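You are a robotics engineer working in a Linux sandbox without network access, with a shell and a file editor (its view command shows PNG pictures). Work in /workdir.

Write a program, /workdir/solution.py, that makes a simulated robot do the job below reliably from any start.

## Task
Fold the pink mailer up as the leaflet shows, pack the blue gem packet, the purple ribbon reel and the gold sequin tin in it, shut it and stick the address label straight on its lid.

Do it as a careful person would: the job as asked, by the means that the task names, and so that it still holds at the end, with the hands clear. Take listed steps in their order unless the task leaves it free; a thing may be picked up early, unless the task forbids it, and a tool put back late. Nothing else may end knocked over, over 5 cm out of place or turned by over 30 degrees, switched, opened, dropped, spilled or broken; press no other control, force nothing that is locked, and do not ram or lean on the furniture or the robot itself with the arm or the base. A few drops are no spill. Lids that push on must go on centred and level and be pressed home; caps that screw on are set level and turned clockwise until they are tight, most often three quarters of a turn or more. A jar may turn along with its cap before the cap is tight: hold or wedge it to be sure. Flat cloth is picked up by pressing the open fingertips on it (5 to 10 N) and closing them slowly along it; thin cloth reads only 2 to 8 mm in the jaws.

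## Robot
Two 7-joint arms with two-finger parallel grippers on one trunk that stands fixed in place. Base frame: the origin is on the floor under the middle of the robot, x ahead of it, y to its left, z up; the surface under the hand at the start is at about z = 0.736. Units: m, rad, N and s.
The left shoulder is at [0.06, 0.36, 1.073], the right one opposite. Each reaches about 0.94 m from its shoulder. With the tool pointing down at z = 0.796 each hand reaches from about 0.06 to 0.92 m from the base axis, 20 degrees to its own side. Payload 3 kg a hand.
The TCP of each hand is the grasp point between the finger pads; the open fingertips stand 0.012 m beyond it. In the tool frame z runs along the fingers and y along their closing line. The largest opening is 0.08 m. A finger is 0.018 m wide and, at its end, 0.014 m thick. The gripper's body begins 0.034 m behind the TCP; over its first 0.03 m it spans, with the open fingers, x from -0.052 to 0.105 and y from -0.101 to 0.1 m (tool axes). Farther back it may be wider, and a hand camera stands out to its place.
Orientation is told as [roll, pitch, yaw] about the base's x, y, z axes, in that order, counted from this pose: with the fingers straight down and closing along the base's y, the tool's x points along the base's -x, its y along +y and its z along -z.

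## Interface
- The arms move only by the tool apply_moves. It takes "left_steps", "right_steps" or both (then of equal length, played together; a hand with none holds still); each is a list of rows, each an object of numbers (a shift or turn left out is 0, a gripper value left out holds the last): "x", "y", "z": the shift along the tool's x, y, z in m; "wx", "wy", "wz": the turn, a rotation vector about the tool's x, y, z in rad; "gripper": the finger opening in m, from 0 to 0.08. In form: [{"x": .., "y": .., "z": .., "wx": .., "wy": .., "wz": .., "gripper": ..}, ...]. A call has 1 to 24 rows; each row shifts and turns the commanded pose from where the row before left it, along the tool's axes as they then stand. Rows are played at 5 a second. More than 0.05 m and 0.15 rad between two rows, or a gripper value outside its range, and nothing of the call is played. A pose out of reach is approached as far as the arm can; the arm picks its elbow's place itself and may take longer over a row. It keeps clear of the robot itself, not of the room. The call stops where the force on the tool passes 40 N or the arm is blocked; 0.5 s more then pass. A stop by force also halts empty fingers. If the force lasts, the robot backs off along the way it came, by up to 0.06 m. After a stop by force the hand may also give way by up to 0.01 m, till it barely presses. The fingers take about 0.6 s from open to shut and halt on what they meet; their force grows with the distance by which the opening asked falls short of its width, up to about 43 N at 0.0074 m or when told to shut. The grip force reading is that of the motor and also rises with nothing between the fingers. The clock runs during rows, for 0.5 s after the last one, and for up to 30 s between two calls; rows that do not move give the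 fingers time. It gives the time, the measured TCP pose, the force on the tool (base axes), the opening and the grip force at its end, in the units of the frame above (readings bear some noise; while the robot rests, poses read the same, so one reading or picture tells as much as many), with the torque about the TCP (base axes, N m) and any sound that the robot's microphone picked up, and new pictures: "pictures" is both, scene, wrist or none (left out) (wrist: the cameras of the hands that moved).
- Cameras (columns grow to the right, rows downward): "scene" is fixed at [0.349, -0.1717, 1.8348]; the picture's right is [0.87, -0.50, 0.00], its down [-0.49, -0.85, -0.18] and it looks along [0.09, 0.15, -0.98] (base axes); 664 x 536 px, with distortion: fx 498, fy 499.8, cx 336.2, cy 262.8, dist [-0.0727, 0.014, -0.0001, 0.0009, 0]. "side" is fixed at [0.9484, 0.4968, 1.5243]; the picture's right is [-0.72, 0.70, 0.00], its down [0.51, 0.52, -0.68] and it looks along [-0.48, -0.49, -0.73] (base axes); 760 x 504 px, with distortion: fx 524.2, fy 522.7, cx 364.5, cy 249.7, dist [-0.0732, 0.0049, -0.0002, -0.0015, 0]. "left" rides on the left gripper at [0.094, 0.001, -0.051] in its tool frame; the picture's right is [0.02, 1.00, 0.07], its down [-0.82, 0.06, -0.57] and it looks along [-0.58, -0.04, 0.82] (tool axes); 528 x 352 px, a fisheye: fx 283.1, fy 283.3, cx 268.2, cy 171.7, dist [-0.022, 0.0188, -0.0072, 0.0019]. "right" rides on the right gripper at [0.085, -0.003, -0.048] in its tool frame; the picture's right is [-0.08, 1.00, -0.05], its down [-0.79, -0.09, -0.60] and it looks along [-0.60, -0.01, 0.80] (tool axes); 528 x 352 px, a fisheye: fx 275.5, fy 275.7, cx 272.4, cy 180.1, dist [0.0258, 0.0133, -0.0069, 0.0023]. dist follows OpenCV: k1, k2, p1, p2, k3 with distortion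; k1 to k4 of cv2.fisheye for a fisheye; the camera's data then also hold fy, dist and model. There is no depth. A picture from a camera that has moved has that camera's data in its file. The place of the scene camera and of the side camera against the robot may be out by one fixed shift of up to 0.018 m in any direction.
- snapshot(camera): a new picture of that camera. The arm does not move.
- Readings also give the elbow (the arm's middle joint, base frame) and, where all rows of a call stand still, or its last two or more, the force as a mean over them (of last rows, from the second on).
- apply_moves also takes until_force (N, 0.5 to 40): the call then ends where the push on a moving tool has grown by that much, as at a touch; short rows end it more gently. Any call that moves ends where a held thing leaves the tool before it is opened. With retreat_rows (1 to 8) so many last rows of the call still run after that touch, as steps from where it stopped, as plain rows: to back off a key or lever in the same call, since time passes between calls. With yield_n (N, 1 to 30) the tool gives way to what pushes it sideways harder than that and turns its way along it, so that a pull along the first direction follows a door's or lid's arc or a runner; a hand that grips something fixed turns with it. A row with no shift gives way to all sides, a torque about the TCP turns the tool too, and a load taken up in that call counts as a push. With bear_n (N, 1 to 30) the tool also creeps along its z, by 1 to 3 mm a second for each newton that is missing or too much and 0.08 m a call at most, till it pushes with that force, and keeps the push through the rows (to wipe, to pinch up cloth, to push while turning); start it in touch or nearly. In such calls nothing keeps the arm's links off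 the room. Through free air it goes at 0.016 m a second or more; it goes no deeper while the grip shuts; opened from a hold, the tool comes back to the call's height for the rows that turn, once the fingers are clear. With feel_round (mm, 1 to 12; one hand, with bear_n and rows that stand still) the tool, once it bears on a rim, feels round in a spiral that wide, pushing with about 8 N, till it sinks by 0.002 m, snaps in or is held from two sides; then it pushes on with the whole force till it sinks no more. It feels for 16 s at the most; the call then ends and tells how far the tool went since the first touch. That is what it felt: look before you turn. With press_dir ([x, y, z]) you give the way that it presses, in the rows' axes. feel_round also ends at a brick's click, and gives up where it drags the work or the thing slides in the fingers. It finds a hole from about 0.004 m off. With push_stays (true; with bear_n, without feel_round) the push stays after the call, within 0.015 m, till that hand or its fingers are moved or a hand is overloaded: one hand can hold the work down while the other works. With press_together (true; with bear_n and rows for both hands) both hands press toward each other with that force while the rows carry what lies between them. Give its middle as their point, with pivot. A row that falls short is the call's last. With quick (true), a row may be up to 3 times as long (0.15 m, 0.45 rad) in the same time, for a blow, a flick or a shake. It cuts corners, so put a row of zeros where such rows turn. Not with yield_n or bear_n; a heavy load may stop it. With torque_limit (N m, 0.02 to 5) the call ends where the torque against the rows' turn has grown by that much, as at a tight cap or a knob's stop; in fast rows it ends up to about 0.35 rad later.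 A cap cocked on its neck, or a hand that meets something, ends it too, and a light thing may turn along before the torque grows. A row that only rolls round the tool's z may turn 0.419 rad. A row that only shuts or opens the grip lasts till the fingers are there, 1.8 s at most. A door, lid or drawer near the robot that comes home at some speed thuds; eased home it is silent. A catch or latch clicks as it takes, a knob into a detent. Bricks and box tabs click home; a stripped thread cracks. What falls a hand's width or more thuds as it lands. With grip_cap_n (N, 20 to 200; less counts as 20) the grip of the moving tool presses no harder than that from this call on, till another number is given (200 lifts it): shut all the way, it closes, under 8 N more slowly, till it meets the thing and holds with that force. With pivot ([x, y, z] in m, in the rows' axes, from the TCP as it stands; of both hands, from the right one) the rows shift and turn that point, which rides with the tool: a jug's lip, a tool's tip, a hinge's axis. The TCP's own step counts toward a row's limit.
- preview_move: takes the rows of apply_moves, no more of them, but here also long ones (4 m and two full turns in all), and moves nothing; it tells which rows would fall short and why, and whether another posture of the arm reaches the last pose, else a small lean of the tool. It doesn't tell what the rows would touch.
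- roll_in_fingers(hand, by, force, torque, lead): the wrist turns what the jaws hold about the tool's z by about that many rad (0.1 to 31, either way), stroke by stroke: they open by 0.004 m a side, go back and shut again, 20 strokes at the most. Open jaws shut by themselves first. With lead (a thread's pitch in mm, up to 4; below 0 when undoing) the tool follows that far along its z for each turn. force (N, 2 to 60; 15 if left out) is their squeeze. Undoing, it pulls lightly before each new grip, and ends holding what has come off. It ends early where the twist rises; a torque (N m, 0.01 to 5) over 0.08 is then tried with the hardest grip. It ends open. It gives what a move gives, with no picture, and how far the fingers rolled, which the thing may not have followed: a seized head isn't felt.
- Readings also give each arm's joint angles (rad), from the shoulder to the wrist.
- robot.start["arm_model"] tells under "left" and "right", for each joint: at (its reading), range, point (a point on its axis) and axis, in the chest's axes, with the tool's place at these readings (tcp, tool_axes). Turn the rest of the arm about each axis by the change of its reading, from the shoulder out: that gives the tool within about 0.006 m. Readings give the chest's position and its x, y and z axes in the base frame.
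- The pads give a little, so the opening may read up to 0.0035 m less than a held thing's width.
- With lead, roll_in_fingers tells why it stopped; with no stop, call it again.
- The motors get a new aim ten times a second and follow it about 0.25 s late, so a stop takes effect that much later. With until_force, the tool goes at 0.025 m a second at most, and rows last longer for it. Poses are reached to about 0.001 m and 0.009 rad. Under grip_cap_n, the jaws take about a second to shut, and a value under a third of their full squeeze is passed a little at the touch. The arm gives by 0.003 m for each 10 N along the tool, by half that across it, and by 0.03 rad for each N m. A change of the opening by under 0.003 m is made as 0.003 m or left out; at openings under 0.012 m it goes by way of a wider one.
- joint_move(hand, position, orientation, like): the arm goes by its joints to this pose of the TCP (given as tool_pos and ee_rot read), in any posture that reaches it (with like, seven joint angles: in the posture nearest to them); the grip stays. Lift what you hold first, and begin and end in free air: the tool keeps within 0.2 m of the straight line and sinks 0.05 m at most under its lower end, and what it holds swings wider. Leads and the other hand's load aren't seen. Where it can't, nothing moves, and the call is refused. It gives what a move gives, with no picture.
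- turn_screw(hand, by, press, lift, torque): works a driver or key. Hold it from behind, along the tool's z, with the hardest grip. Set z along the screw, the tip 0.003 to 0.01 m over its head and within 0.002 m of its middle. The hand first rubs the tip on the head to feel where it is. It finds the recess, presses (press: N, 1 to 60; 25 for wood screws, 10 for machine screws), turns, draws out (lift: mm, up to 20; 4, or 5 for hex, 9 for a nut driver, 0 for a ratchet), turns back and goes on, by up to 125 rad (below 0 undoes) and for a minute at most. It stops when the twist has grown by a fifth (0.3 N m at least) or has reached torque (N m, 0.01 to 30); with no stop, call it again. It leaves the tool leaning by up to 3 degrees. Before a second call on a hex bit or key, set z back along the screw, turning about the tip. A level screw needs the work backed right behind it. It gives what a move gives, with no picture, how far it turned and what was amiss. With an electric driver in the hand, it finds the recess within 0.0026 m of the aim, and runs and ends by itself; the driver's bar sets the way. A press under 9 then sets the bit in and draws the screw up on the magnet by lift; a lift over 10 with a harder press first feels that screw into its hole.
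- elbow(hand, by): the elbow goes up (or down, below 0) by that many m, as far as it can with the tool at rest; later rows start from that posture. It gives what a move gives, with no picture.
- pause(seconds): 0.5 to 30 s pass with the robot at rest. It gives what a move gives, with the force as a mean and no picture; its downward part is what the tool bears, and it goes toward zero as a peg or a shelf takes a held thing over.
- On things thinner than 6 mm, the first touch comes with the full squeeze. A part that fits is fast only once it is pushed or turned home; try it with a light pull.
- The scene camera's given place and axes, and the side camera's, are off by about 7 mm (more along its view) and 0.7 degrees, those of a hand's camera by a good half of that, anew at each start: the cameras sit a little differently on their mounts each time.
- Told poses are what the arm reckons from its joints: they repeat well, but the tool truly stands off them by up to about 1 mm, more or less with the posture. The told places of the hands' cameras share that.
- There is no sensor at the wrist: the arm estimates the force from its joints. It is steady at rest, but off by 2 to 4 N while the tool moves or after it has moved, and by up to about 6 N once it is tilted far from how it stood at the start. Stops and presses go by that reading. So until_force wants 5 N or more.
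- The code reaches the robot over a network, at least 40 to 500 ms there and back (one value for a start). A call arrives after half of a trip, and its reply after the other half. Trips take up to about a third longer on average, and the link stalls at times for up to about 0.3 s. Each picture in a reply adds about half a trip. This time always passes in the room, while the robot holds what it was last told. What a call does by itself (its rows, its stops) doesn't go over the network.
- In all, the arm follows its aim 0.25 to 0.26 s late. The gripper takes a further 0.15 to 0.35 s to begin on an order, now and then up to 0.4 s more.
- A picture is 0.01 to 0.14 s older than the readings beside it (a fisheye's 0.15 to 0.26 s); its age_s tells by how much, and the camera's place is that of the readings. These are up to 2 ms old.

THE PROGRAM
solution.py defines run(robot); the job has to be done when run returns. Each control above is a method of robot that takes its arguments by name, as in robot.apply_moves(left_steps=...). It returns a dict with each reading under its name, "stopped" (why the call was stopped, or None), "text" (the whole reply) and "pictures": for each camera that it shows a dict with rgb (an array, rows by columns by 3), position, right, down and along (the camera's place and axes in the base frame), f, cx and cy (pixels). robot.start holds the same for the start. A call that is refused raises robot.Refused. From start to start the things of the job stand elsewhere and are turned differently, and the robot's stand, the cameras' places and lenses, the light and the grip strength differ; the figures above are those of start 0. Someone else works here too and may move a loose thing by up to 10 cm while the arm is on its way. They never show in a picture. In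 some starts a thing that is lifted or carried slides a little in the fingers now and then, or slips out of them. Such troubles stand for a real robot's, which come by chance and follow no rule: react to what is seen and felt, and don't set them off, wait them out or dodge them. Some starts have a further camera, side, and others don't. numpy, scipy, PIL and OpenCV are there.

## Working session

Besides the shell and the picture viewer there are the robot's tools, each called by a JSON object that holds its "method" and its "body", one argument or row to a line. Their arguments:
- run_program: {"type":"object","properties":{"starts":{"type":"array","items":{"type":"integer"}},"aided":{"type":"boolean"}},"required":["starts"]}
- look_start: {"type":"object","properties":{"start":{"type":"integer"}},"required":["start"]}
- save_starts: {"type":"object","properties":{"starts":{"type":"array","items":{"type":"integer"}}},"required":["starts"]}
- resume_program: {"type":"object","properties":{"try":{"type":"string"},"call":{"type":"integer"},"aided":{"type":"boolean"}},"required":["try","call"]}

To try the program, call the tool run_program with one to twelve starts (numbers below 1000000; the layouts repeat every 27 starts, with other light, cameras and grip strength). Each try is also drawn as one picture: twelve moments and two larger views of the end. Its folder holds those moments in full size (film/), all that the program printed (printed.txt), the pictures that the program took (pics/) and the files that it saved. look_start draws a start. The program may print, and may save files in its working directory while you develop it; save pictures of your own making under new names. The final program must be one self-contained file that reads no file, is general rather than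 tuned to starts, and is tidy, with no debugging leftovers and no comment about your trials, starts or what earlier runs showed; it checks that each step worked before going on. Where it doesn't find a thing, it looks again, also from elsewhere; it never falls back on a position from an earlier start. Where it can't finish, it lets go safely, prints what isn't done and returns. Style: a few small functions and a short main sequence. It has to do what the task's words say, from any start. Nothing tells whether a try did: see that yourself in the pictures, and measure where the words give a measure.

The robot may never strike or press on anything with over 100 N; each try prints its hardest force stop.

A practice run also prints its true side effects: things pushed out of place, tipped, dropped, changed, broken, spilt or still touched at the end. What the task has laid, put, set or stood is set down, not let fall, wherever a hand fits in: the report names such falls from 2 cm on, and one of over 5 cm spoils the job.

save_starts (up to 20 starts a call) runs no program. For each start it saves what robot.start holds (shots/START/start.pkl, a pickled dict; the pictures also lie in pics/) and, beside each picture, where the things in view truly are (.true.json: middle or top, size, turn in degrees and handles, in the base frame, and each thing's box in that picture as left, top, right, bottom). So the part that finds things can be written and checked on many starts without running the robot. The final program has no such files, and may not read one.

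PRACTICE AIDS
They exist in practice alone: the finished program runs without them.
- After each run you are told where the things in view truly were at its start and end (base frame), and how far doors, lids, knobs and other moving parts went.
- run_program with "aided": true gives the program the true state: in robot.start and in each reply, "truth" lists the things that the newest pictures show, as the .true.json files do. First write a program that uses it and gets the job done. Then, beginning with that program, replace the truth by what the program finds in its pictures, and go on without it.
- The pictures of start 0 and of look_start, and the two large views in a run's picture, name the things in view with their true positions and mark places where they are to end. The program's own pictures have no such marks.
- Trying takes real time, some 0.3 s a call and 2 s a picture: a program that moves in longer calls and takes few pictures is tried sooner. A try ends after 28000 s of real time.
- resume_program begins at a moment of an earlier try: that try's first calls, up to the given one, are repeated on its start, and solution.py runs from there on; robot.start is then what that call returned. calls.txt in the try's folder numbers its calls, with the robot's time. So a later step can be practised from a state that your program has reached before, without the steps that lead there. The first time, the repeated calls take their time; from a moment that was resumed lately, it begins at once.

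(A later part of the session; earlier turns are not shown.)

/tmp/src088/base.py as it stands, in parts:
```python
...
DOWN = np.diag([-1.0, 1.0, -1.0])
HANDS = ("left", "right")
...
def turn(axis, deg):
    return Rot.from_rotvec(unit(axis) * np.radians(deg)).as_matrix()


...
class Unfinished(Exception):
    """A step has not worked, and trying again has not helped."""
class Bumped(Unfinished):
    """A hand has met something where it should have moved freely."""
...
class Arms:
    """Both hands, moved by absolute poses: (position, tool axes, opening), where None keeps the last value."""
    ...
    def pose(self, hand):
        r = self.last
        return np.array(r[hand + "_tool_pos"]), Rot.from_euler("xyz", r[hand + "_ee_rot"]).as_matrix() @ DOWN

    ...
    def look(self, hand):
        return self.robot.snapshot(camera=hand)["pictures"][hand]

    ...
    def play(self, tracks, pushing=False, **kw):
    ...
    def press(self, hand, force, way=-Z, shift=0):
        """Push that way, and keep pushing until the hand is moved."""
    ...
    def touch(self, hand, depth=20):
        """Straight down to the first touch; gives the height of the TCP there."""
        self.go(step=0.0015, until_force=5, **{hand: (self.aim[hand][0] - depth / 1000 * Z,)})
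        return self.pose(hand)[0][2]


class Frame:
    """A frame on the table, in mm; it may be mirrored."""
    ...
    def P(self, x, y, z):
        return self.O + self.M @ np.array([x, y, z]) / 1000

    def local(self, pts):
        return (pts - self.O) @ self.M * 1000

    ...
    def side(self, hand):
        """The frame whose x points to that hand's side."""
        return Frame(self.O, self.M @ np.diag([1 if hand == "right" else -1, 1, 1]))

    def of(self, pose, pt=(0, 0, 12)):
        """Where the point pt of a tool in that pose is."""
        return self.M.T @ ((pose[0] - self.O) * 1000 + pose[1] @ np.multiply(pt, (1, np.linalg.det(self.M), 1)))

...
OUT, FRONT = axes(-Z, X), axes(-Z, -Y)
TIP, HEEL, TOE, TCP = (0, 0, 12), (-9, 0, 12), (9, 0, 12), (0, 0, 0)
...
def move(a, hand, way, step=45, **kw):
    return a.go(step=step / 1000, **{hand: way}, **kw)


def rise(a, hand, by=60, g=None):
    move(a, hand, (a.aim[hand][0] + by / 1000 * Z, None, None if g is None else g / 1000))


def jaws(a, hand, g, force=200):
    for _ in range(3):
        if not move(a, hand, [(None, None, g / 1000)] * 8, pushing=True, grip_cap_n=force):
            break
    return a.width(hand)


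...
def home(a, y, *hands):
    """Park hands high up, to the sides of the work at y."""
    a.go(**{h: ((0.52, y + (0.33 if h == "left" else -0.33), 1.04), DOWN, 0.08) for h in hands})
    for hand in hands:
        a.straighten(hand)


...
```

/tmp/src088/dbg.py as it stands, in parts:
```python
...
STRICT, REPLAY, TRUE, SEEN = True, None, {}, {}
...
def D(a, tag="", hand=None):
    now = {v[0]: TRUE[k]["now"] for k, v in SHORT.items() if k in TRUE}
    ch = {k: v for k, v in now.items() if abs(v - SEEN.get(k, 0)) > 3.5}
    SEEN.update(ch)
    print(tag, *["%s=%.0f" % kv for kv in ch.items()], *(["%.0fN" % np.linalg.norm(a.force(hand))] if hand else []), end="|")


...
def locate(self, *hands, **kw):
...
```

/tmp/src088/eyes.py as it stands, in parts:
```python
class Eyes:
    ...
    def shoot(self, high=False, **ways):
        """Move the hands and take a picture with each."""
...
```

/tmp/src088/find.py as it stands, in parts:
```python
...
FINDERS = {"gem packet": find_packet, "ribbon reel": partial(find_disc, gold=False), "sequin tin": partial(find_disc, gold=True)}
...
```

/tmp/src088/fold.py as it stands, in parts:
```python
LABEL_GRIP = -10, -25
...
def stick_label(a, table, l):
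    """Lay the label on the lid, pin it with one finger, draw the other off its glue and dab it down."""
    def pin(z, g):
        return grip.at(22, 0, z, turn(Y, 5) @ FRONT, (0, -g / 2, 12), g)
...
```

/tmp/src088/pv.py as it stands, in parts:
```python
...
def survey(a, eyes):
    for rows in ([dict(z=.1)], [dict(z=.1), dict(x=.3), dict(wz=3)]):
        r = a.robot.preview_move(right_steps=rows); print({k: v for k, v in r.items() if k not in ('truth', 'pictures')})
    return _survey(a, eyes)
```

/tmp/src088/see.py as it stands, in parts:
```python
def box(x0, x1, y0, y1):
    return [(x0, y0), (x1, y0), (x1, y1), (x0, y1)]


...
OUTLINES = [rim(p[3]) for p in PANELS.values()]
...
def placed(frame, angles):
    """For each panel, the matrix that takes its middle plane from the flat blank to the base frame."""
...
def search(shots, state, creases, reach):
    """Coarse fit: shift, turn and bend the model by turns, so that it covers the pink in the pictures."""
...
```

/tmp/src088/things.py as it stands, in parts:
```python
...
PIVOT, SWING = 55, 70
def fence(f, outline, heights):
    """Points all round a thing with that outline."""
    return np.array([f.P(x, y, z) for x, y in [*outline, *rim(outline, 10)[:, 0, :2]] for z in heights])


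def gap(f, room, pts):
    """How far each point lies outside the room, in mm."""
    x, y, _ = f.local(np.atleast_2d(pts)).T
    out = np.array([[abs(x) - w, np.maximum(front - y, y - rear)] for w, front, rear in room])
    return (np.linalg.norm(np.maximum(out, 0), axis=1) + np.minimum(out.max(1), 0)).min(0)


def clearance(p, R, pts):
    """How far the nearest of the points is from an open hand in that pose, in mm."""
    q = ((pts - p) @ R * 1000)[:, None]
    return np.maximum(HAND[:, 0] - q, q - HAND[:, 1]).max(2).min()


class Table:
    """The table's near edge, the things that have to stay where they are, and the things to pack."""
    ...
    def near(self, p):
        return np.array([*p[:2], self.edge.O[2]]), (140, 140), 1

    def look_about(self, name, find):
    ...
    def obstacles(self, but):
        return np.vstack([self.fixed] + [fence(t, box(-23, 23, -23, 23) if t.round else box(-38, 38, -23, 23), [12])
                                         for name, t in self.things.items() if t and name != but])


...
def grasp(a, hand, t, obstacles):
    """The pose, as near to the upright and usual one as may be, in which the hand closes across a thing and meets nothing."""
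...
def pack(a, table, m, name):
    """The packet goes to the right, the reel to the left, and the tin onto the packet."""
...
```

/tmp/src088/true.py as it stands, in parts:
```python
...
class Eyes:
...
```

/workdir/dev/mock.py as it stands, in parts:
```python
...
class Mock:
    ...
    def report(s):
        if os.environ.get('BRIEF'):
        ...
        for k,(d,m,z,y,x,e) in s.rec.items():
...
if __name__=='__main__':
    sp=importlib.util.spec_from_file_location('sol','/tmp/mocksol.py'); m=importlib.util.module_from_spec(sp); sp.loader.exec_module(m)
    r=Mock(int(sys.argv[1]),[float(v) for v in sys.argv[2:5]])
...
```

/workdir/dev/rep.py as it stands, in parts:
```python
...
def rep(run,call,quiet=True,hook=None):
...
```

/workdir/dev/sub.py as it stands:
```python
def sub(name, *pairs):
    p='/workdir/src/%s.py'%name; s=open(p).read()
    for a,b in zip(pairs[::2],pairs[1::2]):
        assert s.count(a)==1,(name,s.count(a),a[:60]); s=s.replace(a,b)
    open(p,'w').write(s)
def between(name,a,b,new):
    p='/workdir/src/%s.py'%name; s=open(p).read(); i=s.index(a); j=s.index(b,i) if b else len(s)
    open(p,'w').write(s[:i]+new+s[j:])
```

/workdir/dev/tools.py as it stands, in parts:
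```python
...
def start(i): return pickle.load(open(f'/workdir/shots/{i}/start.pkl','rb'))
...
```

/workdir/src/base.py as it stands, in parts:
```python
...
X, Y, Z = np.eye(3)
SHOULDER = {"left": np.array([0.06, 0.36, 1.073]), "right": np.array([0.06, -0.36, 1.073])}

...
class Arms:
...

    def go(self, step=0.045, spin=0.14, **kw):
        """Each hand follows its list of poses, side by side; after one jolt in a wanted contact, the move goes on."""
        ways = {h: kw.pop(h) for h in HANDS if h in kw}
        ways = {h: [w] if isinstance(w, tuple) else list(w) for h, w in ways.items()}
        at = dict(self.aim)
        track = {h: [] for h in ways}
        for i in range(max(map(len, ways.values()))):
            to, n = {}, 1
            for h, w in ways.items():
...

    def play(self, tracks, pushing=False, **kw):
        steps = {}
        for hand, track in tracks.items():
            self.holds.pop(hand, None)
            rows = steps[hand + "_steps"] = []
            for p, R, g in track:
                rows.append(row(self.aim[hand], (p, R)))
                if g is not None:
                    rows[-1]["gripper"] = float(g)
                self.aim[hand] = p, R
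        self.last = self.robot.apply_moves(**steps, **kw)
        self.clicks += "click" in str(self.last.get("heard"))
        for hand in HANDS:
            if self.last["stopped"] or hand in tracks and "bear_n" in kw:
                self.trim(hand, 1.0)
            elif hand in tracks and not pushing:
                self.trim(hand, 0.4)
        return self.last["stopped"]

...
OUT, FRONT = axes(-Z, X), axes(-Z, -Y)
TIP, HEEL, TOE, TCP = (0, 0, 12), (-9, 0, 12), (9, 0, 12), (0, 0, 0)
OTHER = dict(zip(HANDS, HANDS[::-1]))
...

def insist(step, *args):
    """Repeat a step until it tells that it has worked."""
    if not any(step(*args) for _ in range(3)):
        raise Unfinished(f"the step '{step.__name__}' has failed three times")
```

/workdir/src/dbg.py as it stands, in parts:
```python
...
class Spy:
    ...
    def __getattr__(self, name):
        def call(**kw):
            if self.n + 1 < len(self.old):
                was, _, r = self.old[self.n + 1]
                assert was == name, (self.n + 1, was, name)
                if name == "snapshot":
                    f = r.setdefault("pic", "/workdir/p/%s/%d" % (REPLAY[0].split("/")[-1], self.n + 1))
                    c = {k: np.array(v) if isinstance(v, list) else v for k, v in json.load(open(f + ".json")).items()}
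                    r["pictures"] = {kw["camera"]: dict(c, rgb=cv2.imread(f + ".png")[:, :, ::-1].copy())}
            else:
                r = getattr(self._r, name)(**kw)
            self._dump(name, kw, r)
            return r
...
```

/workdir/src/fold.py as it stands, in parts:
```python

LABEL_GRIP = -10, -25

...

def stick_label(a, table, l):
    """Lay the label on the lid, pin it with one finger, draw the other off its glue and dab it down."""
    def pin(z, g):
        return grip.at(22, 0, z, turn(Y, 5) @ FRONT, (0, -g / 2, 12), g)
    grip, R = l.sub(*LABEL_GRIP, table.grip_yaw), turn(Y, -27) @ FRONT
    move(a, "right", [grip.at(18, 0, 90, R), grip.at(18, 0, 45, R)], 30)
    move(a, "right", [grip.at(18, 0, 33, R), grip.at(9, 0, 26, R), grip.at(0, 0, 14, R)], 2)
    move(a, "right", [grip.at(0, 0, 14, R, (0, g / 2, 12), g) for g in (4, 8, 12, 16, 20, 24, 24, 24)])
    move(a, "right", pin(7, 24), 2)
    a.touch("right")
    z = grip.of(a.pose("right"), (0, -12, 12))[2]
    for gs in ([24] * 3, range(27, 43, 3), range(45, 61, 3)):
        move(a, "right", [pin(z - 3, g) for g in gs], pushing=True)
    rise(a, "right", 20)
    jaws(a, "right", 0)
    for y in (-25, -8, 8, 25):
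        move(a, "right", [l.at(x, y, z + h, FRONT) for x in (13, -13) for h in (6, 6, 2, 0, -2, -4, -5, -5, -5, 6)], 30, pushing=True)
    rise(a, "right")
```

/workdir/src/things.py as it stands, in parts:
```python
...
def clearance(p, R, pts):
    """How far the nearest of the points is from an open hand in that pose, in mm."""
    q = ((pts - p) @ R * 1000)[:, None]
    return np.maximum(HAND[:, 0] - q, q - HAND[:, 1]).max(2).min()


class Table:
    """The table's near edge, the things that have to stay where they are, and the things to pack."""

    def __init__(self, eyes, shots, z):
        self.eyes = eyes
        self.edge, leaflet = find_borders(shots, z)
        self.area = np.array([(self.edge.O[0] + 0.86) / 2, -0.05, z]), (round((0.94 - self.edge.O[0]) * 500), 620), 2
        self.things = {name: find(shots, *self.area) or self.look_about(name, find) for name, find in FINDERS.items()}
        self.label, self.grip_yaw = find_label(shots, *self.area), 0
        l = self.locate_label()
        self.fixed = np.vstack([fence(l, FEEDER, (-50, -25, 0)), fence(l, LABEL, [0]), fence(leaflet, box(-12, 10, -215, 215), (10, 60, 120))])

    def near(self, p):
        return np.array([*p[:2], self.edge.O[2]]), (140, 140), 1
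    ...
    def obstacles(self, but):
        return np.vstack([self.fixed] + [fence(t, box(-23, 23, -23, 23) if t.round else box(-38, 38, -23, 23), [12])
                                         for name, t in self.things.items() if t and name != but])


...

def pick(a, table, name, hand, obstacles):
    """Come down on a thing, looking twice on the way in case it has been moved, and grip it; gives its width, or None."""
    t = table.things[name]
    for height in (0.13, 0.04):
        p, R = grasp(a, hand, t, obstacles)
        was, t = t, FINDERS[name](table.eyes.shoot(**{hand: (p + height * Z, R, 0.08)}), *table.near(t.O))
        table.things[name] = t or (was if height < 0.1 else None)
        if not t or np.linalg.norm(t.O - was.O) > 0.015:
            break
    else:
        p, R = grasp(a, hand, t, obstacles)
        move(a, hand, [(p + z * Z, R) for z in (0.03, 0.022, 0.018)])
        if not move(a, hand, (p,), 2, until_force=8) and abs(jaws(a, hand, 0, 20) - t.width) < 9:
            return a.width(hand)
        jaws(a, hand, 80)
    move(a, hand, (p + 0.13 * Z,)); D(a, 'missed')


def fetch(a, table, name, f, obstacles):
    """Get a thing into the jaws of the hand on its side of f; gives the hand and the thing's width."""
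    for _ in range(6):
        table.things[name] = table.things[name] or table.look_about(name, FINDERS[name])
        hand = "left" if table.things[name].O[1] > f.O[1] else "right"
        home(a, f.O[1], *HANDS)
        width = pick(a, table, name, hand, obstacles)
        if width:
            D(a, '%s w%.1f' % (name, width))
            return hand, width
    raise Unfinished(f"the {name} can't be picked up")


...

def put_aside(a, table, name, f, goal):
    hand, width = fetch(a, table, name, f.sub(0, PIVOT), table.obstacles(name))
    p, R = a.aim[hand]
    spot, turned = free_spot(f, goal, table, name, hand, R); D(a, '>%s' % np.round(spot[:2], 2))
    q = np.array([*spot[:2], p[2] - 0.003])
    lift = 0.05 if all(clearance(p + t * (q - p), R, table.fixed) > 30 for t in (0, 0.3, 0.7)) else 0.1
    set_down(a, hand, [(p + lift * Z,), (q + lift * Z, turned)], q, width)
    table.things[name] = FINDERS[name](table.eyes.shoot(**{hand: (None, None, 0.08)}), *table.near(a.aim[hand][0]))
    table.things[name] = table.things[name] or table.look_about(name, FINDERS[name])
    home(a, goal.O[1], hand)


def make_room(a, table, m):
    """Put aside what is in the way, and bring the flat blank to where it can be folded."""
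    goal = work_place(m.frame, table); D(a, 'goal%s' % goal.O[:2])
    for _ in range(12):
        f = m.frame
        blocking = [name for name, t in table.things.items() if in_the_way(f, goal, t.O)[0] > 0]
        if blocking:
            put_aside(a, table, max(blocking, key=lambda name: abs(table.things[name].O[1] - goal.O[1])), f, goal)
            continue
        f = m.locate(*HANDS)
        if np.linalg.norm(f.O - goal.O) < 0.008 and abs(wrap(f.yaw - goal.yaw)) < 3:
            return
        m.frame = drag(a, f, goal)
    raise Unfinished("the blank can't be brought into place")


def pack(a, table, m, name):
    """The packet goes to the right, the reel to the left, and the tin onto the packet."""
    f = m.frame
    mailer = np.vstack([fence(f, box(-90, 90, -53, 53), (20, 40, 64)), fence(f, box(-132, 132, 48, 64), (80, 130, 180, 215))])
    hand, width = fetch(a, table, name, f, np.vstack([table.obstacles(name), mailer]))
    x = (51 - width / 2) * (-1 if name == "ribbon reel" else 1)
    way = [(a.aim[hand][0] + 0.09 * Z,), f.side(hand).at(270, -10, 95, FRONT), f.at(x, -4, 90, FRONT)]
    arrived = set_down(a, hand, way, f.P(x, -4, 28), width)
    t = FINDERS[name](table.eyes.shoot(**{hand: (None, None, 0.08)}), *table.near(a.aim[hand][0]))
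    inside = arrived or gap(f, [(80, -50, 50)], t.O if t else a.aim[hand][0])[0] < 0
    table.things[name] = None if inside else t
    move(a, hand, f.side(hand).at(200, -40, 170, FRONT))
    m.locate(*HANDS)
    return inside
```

```bash
cd /workdir
python3 - <<'E'
import sys; sys.path.insert(0,'dev')
from sub import *
between('base','    def go(self','    def play(', '''    def plan(self, ways, step, spin):
        """Divide the hands' ways into equally many short steps."""
        at = dict(self.aim)
        tracks = {h: [] for h in ways}
        for i in range(max(map(len, ways.values()))):
            to, n = {}, 1
            for h, w in ways.items():
                p, R, g = (tuple(w[i]) + (None, None))[:3] if i < len(w) else (None, None, None)
                p = at[h][0] if p is None else np.asarray(p, float)
                R = at[h][1] if R is None else R
                rv = Rot.from_matrix(at[h][1].T @ R).as_rotvec()
                to[h] = p, R, g, rv
                n = max(n, int(np.ceil(max(np.linalg.norm(p - at[h][0]) / step, np.linalg.norm(rv) / spin) - 1e-6)))
            for h, (p, R, g, rv) in to.items():
                for t in np.arange(1, n + 1) / n:
                    tracks[h].append((at[h][0] + t * (p - at[h][0]), at[h][1] @ Rot.from_rotvec(t * rv).as_matrix(), g))
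                at[h] = p, R
        return tracks

    def go(self, step=0.045, spin=0.14, carrying=False, **kw):
        """Each hand follows its list of poses, side by side. The move goes on after one jolt in a wanted contact, or if card leaves the jaws."""
        ways = {h: kw.pop(h) for h in HANDS if h in kw}
        tracks, jolts = self.plan({h: [w] if isinstance(w, tuple) else w for h, w in ways.items()}, step, spin), 0
        while any(tracks.values()):
            part = {h: t[:24] for h, t in tracks.items()}
            stop = self.play(part, **kw)
            if not stop:
                if "bear_n" not in kw and any(np.linalg.norm(self.aim[h][0] - t[-1][0]) > 0.004 for h, t in part.items()):
                    return "out of reach"
                tracks = {h: t[24:] for h, t in tracks.items()}
                continue
            if "passed its limit" in stop:
                for hand, push in list(self.holds.items()):
                    self.press(hand, *push)
                jolts, moving = jolts + 1, any(f"({h} hand)" in stop for h in part)
                if "bear_n" in kw or "until_force" in kw and moving:
                    return stop
                if jolts > 1 or moving and not kw:
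                    raise Bumped(stop)
            elif "blocked" in stop:
                raise Bumped(stop)
            elif carrying or SLIPPED not in stop:
                return stop
            done = int(re.search(r"row (\\d+)|$", stop)[1] or 1) - 1
            tracks = self.plan({h: t[done:] for h, t in tracks.items()}, step, spin)

''')
sub('base','''SHOULDER = {''','''SLIPPED = "left the tool"
SHOULDER = {''',
'''def insist(step, *args):
    """Repeat a step until it tells that it has worked."""
    if not any(step(*args) for _ in range(3)):
        raise Unfinished(f"the step '{step.__name__}' has failed three times")''','''def insist(step, *args, tries=3):
    """Repeat a step until it tells that it has worked."""
    if not any(step(*args) for _ in range(tries)):
        raise Unfinished(f"the step '{step.__name__}' has failed {tries} times")''',
'TIP, HEEL, TOE, TCP = (0, 0, 12), (-9, 0, 12), (9, 0, 12), (0, 0, 0)','TIP, HEEL = (0, 0, 12), (-9, 0, 12)')
E
grep -n "TOE\|TCP" src/{base,see,eyes,find,things,fold,main}.py; grep -h -o '"stopped": "[^"]*"' runs/08[5-8]*/log.txt | sed -E 's/[0-9]+/N/g; s/left hand|right hand/H/' | sort | uniq -c
```

```text
src/base.py:177:        """Straight down to the first touch; gives the height of the TCP there."""
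src/things.py:207:    """Carry the held thing along the way, lower it to the first touch, the TCP to p at most, and let go; tells whether it got there."""
      6 "stopped": "stopped in row N (H): the arm was blocked (forearm on something outside); the commanded pose is now the measured one"
      1 "stopped": "stopped in row N (H): the arm was blocked; the commanded pose is now the measured one"
    436 "stopped": "stopped in row N (H): the force on the tool changed by as much as was asked; the commanded pose now lies on the row's line, as far along as the tool got"
     23 "stopped": "stopped in row N (H): the force on the tool passed its limit at N N (the readings are from after the stop); the commanded pose is now the measured one"
     79 "stopped": "stopped in row N (H): the held thing left the tool; the commanded pose is now the measured one"
```

```bash
cd /workdir && python3 - <<'E'
import sys; sys.path.insert(0,'dev')
from sub import *
sub('base','elif carrying or SLIPPED not in stop:','elif carrying or "bear_n" in kw or SLIPPED not in stop:')
sub('things','.max(2).min()','.max(2).min(initial=1000)',
'''the things that have to stay where they are, and the things to pack."""

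    def __init__(self, eyes, shots, z):
        self.eyes = eyes
''','''the things that have to stay where they are, and the things to pack."""

    def __init__(self, eyes, shots, z):
        self.eyes, self.mailer = eyes, np.empty((0, 3))
''','''np.vstack([self.fixed] + [fence(t, box(-23, 23, -23, 23) if t.round else box(-38, 38, -23, 23), [12])
                                         for name, t in self.things.items() if t and name != but])''',
'''np.vstack([self.fixed, self.mailer] + [fence(t, box(-23, 23, -23, 23) if t.round else box(-38, 38, -23, 23), [12])
                                                      for name, t in self.things.items() if t and name != but])''',
'''def pick(a, table, name, hand, obstacles):''','''def pick(a, table, name, hand):''',
'''    t = table.things[name]
    for height''','''    t, obstacles = table.things[name], table.obstacles(name)
    for height''',
'''name, f.sub(0, PIVOT), table.obstacles(name))''','''name, f.sub(0, PIVOT))''')
between('things','def fetch(','def put_aside','''def draw_away(a, hand, s, p):
    """Drag a thing that has fallen close beside the mailer outwards, with the fingertips on its top; gives where they end."""
    x, y, _ = s.local(p)
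    move(a, hand, [s.at(x + min(z, 50), y, 24 + z, turn(Y, 40) @ DOWN, HEEL, 0) for z in (140, 50, 20, 8, 2, 0)])
    a.touch(hand)
    a.press(hand, 7, shift=s.M @ X * 0.036); D(a, 'drawn')
    rise(a, hand, 140)
    return s.P(x + 30, y, 0)


def fetch(a, table, name, f):
    """Get a thing into the jaws of the hand on its side of f; gives the hand and the thing's width."""
    for _ in range(10):
        t = table.things[name] = table.things[name] or table.look_about(name, FINDERS[name])
        hand = "left" if t.O[1] > f.O[1] else "right"
        home(a, f.O[1], *HANDS)
        if clearance(*grasp(a, hand, t, table.obstacles(name)), table.mailer) < 5:
            p = draw_away(a, hand, f.side(hand), t.O)
            table.things[name] = FINDERS[name](table.eyes.shoot(**{hand: (None, None, 0.08)}), *table.near(p))
        elif width := pick(a, table, name, hand):
            D(a, '%s w%.1f' % (name, width))
            return hand, width
    raise Unfinished(f"the {name} can't be picked up")


def set_down(a, hand, way, p, width):
    """Carry the held thing along the way, lower it to the first touch, the TCP to p at most, and let go; tells whether it got there."""
    stop = move(a, hand, way + [(p + z * Z,) for z in (0.045, 0.031, 0.025)], 20, carrying=True)
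    if stop and SLIPPED not in stop:
        raise Unfinished("the hand was stopped while carrying")
    if not stop:
        move(a, hand, (p,), 1.5, until_force=6); D(a, 'down%.1f' % ((a.pose(hand)[0] - p)[2] * 1000))
    held = not stop and a.width(hand) > width - 10
    jaws(a, hand, width + 7)
    rise(a, hand, max(0, (p - a.aim[hand][0])[2] * 1000 + 115))
    return held


''')
between('things','def pack(',None,'''def pack(a, table, m, name):
    """The packet goes to the right, the reel to the left, and the tin onto the packet."""
    f = m.frame
    table.mailer = np.vstack([outline[:, 0] @ T.T for outline, T in zip(OUTLINES, placed(f, m.angles))])
    hand, width = fetch(a, table, name, f)
    x = (51 - width / 2) * (-1 if name == "ribbon reel" else 1)
    way = [(a.aim[hand][0] + 0.09 * Z,), f.side(hand).at(270, -10, 95, FRONT), f.at(x, -4, 90, FRONT)]
    arrived = set_down(a, hand, way, f.P(x, -4, 28), width)
    p = a.aim[hand][0]
    shots = table.eyes.shoot(**{hand: (None, None, 0.08)}) + table.eyes.shoot(**{hand: f.side(hand).at(200, -40, 170, FRONT)})
    t = next(filter(None, (FINDERS[name]([shot], *table.near(p)) for shot in shots)), None)
    inside = arrived or gap(m.locate(*HANDS), [(80, -50, 50)], t.O if t else p)[0] < 0
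    table.things[name] = None if inside else t
    return inside
''')
E
grep -n "not kw" src/base.py
```

```text
129:                if jolts > 1 or moving and not kw:
```

```bash
cd /workdir && python3 - <<'E'
import sys; sys.path.insert(0,'dev')
from sub import *
sub('things','''    inside = arrived or gap(m.locate(*HANDS), [(80''','''    f = m.locate(*HANDS)
    inside = arrived or gap(f, [(80''')
sub('fold','LABEL_GRIP = -10, -25','LABEL_GRIP = -13, -25')
between('fold','def stick_label','    rise(a, "right", 20)','''def stick_label(a, table, l):
    """Lay the label on the lid, bent round one fingertip; pin it with that, draw the other finger off its glue and dab it down."""
    def at(x, z, lean=5, g=None):
        return l.sub(*LABEL_GRIP, table.grip_yaw).at(x, 0, z, turn(Y, lean) @ FRONT, (0, -(g or 0) / 2, 12), g)
    move(a, "right", [at(24, 90, -27), at(24, 50, -27)], 30)
    move(a, "right", [at(24, 39, -27), at(11, 29, -27), at(4, 17, -20), at(2, 10)], 2); D(a, 'laid')
    jaws(a, "right", 4); D(a, 'eased')
    a.touch("right")
    z = l.of(a.pose("right"))[2]; D(a, 'pin%.1f' % z)
    for gs in ([4] * 3, range(7, 23, 3), range(25, 47, 3)):
        move(a, "right", [at(4, z - 3, g=g) for g in gs], pushing=True); D(a, 'g')
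''')
E
cat > src/e5.py <<'E'

_full = run
def run(robot):
    global D, REPLAY
    if robot.start["time"] > 5:
        REPLAY = '/workdir/runs/088_start53', 420
        return _full(robot)
    a = Arms(robot); eyes = Eyes(a)
    shots, f = survey(a, eyes); home(a, 0.05, *HANDS)
    table = Table(eyes, shots, f.O[2])
    insist(take_label, a, table)
    l = Frame(f.P(0, 0, 3), turn(Z, -90))
    def D(a, tag="", hand=None):
        a.look("right"); t = TRUE["address label"]
        print(tag, "(%.0f %.0f %.0f)" % tuple(l.local(t["centre"])), "t%d y%d" % (t["tilt"], t["yaw"] + 90), end="|")
    move(a, "right", l.at(20, -25, 150, turn(Y, -27) @ FRONT))
    stick_label(a, table, l); D(a, 'end')
E
./mk stub; seq 0 26 | OMP_NUM_THREADS=1 BRIEF=1 xargs -P2 -n1 python3 dev/mock.py 2>&1 | sed -E 's/(goal|>)\[[^]]*\] //g; s/drag[-+0-9]* //g' | tr '\n' ' '; cat dev/rep.py
```

```text
grip55,0 ['1'] [] grip55,0 ['0'] [] grip55,0 ['3'] [] room: 0.08l4; grip55,0 ['2'] [('survey', -0.66), ('room', -0.71), ('rib', -0.66), ('label', -0.57)] grip55,0 ['4'] [] seq: 0.04r4; grip55,0 ['5'] [] grip55,0 ['6'] [] grip55,0 ['7'] [] grip55,0 ['8'] [('survey', -0.57), ('room', -0.53), ('label', -0.57)] grip55,0 ['9'] [] grip55,0 ['10'] [] grip55,0 ['11'] [('room', -0.51)] room: 0.06l4; ears l: 0.04l4; wing r: 0.05l4; shut: 0.07l4 SHORT29@474; grip55,0 ['12'] [] grip55,0 ['13'] [('survey', -0.52), ('room', -0.52), ('rib', -0.57)] grip55,0 ['14'] [('survey', -0.57), ('room', -0.62), ('seq', -0.57), ('label', -0.57)] grip55,0 ['15'] [] grip55,0 ['16'] [('survey', -0.55), ('room', -0.54), ('label', -0.54)] rib: 0.06r4; grip55,0 ['17'] [] room: 0.09l4; grip55,0 ['18'] [] grip55,0 ['19'] [] room: 0.07l4; gem: 0.08r4; grip55,0 ['20'] [] grip55,0 ['21'] [] grip55,0 ['22'] [('room', -0.56)] gem: 0.08r4; grip44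,12 ['23'] [] grip55,0 ['24'] [('survey', -0.52), ('room', -0.58), ('label', -0.52)] seq: 0.09r4; grip55,0 ['25'] [('survey', -0.56), ('room', -0.6), ('seq', -0.59), ('label', -0.56)] grip55,0 ['26'] [('survey', -0.54), ('room', -0.53), ('seq', -0.57)] seq: 0.07r4; """rep(run, call): replay a logged try offline up to that call; gives the namespace and the stack's local variables."""
import sys,glob,io,contextlib; sys.path.insert(0,'/workdir/dev')
import os,ren
class End(BaseException): pass
class Fake:
    start={}; Refused=type('Refused',(Exception,),{})
    def __getattr__(self,n): raise End()
def rep(run,call,quiet=True,hook=None):
    out,_=ren.ren(run); G={'__name__':'s'}
    for f in 'base see eyes find things fold main dbg'.split(): exec(compile(open('/workdir/src/%s.py'%f).read(),f,'exec'),G)
    G['REPLAY']='/workdir/runs/'+os.path.basename(out),call
    if hook: hook(G)
    os.chdir('/tmp'); V={}
    try:
        with contextlib.redirect_stdout(io.StringIO()) if quiet else contextlib.nullcontext(): G['run'](Fake())
    except End as e:
        tb=e.__traceback__
        while tb: V.update({k:v for k,v in tb.tb_frame.f_locals.items() if k not in('G','V')}); tb=tb.tb_next
    os.chdir('/workdir')
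    return G,V
```

```bash
cd /workdir && cat >> src/e5.py <<'E'

_play2 = Arms.play
def _p(self, *x, **k):
    global SLIPPED
    SLIPPED = "xxx" if REPLAY and self.robot.n < REPLAY[1] - 3 else "left the tool"
    return _play2(self, *x, **k)
Arms.play = _p
E
cat > /tmp/t.py <<'E'
import sys; sys.path.insert(0,'/workdir/dev')
from mock import *
sp=importlib.util.spec_from_file_location('sol','/tmp/mocksol.py'); m=importlib.util.module_from_spec(sp); sp.loader.exec_module(m)
m.print=lambda *a,**k:None
r=Mock(0); a=m.Arms(r)
for X0,Y0 in ((.42,.03),(.42,.12),(.56,.03),(.56,.12)):
  f=m.Frame((X0,Y0,r.z+.016),m.turn(m.Z,-90))
  for h in m.HANDS:
    for x in (115,190):
      r.tag='%s %s %s%d'%(X0,Y0,h[0],x)
      m.home(a,Y0,*m.HANDS); m.draw_away(a,h,f.side(h),f.side(h).P(x,-10,0)); m.home(a,Y0,*m.HANDS)
r.report()
E
python3 /tmp/t.py
python3 - <<'E'
import sys; sys.path.insert(0,'/workdir/dev')
from rep import *
def hook(G):
    src=open('/workdir/src/e5.py').read(); exec(src[src.index('_play2'):],G)
G,V=rep('088_start53',420,hook=hook); print(V['name'],V['stop'],V['a'].robot.n)
E
```

```text
0.42 0.03 l115 gap  320 (8, 8)@1 joint (0.26, 'l4', 2) low  37 ymin -0.49 leaflet 0.00
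0.42 0.03 l190 gap  404 (8, 8)@11 joint (0.24, 'l4', 8) low  37 ymin -0.49 leaflet 0.00
0.42 0.03 r115 gap  331 (8, 8)@17 joint (0.31, 'r4', 14) low  37 ymin -0.49 leaflet 0.00
0.42 0.03 r190 gap  404 (8, 8)@23 joint (0.25, 'r4', 20) low  37 ymin -0.49 leaflet 0.00
0.42 0.12 l115 gap  331 (8, 8)@29 joint (0.24, 'l4', 26) low  37 ymin -0.49 leaflet 0.00
0.42 0.12 l190 gap  389 (4, 5)@33 joint (0.28, 'l4', 35) low  37 ymin -0.49 leaflet 0.00
0.42 0.12 r115 gap  331 (8, 8)@42 joint (0.44, 'r4', 39) low  37 ymin -0.49 leaflet 0.00
0.42 0.12 r190 gap  400 (1, 8)@48 joint (0.33, 'r4', 45) low  37 ymin -0.49 leaflet 0.00
0.56 0.03 l115 gap  326 (8, 8)@54 joint (0.63, 'l4', 50) low  37 ymin -0.49 leaflet 0.14
0.56 0.03 l190 gap  400 (8, 8)@60 joint (0.63, 'l4', 56) low  37 ymin -0.49 leaflet 0.14
0.56 0.03 r115 gap  326 (8, 8)@66 joint (0.63, 'l4', 62) low  37 ymin -0.49 leaflet 0.14
0.56 0.03 r190 gap  400 (8, 8)@72 joint (0.63, 'l4', 68) low  37 ymin -0.49 leaflet 0.14
0.56 0.12 l115 gap  326 (8, 8)@78 joint (0.64, 'l4', 74) low  37 ymin -0.49 leaflet 0.14
0.56 0.12 l190 gap  398 (4, 5)@82 joint (0.66, 'l4', 80) low  37 ymin -0.49 leaflet 0.14
0.56 0.12 r115 gap  326 (8, 8)@90 joint (0.66, 'l4', 86) low  37 ymin -0.49 leaflet 0.14
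0.56 0.12 r190 gap  400 (8, 8)@96 joint (0.66, 'l4', 92) low  37 ymin -0.49 leaflet 0.14Traceback (most recent call last):
  File "<stdin>", line 5, in <module>
  File "/workdir/dev/rep.py", line 15, in rep
    with contextlib.redirect_stdout(io.StringIO()) if quiet else contextlib.nullcontext(): G['run'](Fake())
                                                                                           ~~~~~~~~^^^^^^^^
  File "dbg", line 107, in run
  File "main", line 83, in run
  File "main", line 4, in fold_up
  File "things", line 250, in make_room
  File "things", line 232, in put_aside
  File "things", line 212, in fetch
  File "things", line 179, in pick
  File "things", line 170, in grasp
  File "base", line 84, in reaches
  File "dbg", line 51, in call
AssertionError: (31, 'apply_moves', 'preview_move')
```

```bash
cd /workdir && python3 - <<'E'
import sys; sys.path.insert(0,'/workdir/dev')
from sub import *
sub('dbg','''                assert was == name''','''                if name == "preview_move" != was: return {"text": ""}
                assert was == name''')
from rep import *
def hook(G):
    src=open('/workdir/src/e5.py').read(); exec(src[src.index('_play2'):],G)
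G,V=rep('088_start53',420,hook=hook); print(V['name'],V['stop'],V['a'].robot.n)
E
./mk e5
```

```text
apply_moves stopped in row 24 (left hand): the held thing left the tool; the commanded pose is now the measured one 420
```

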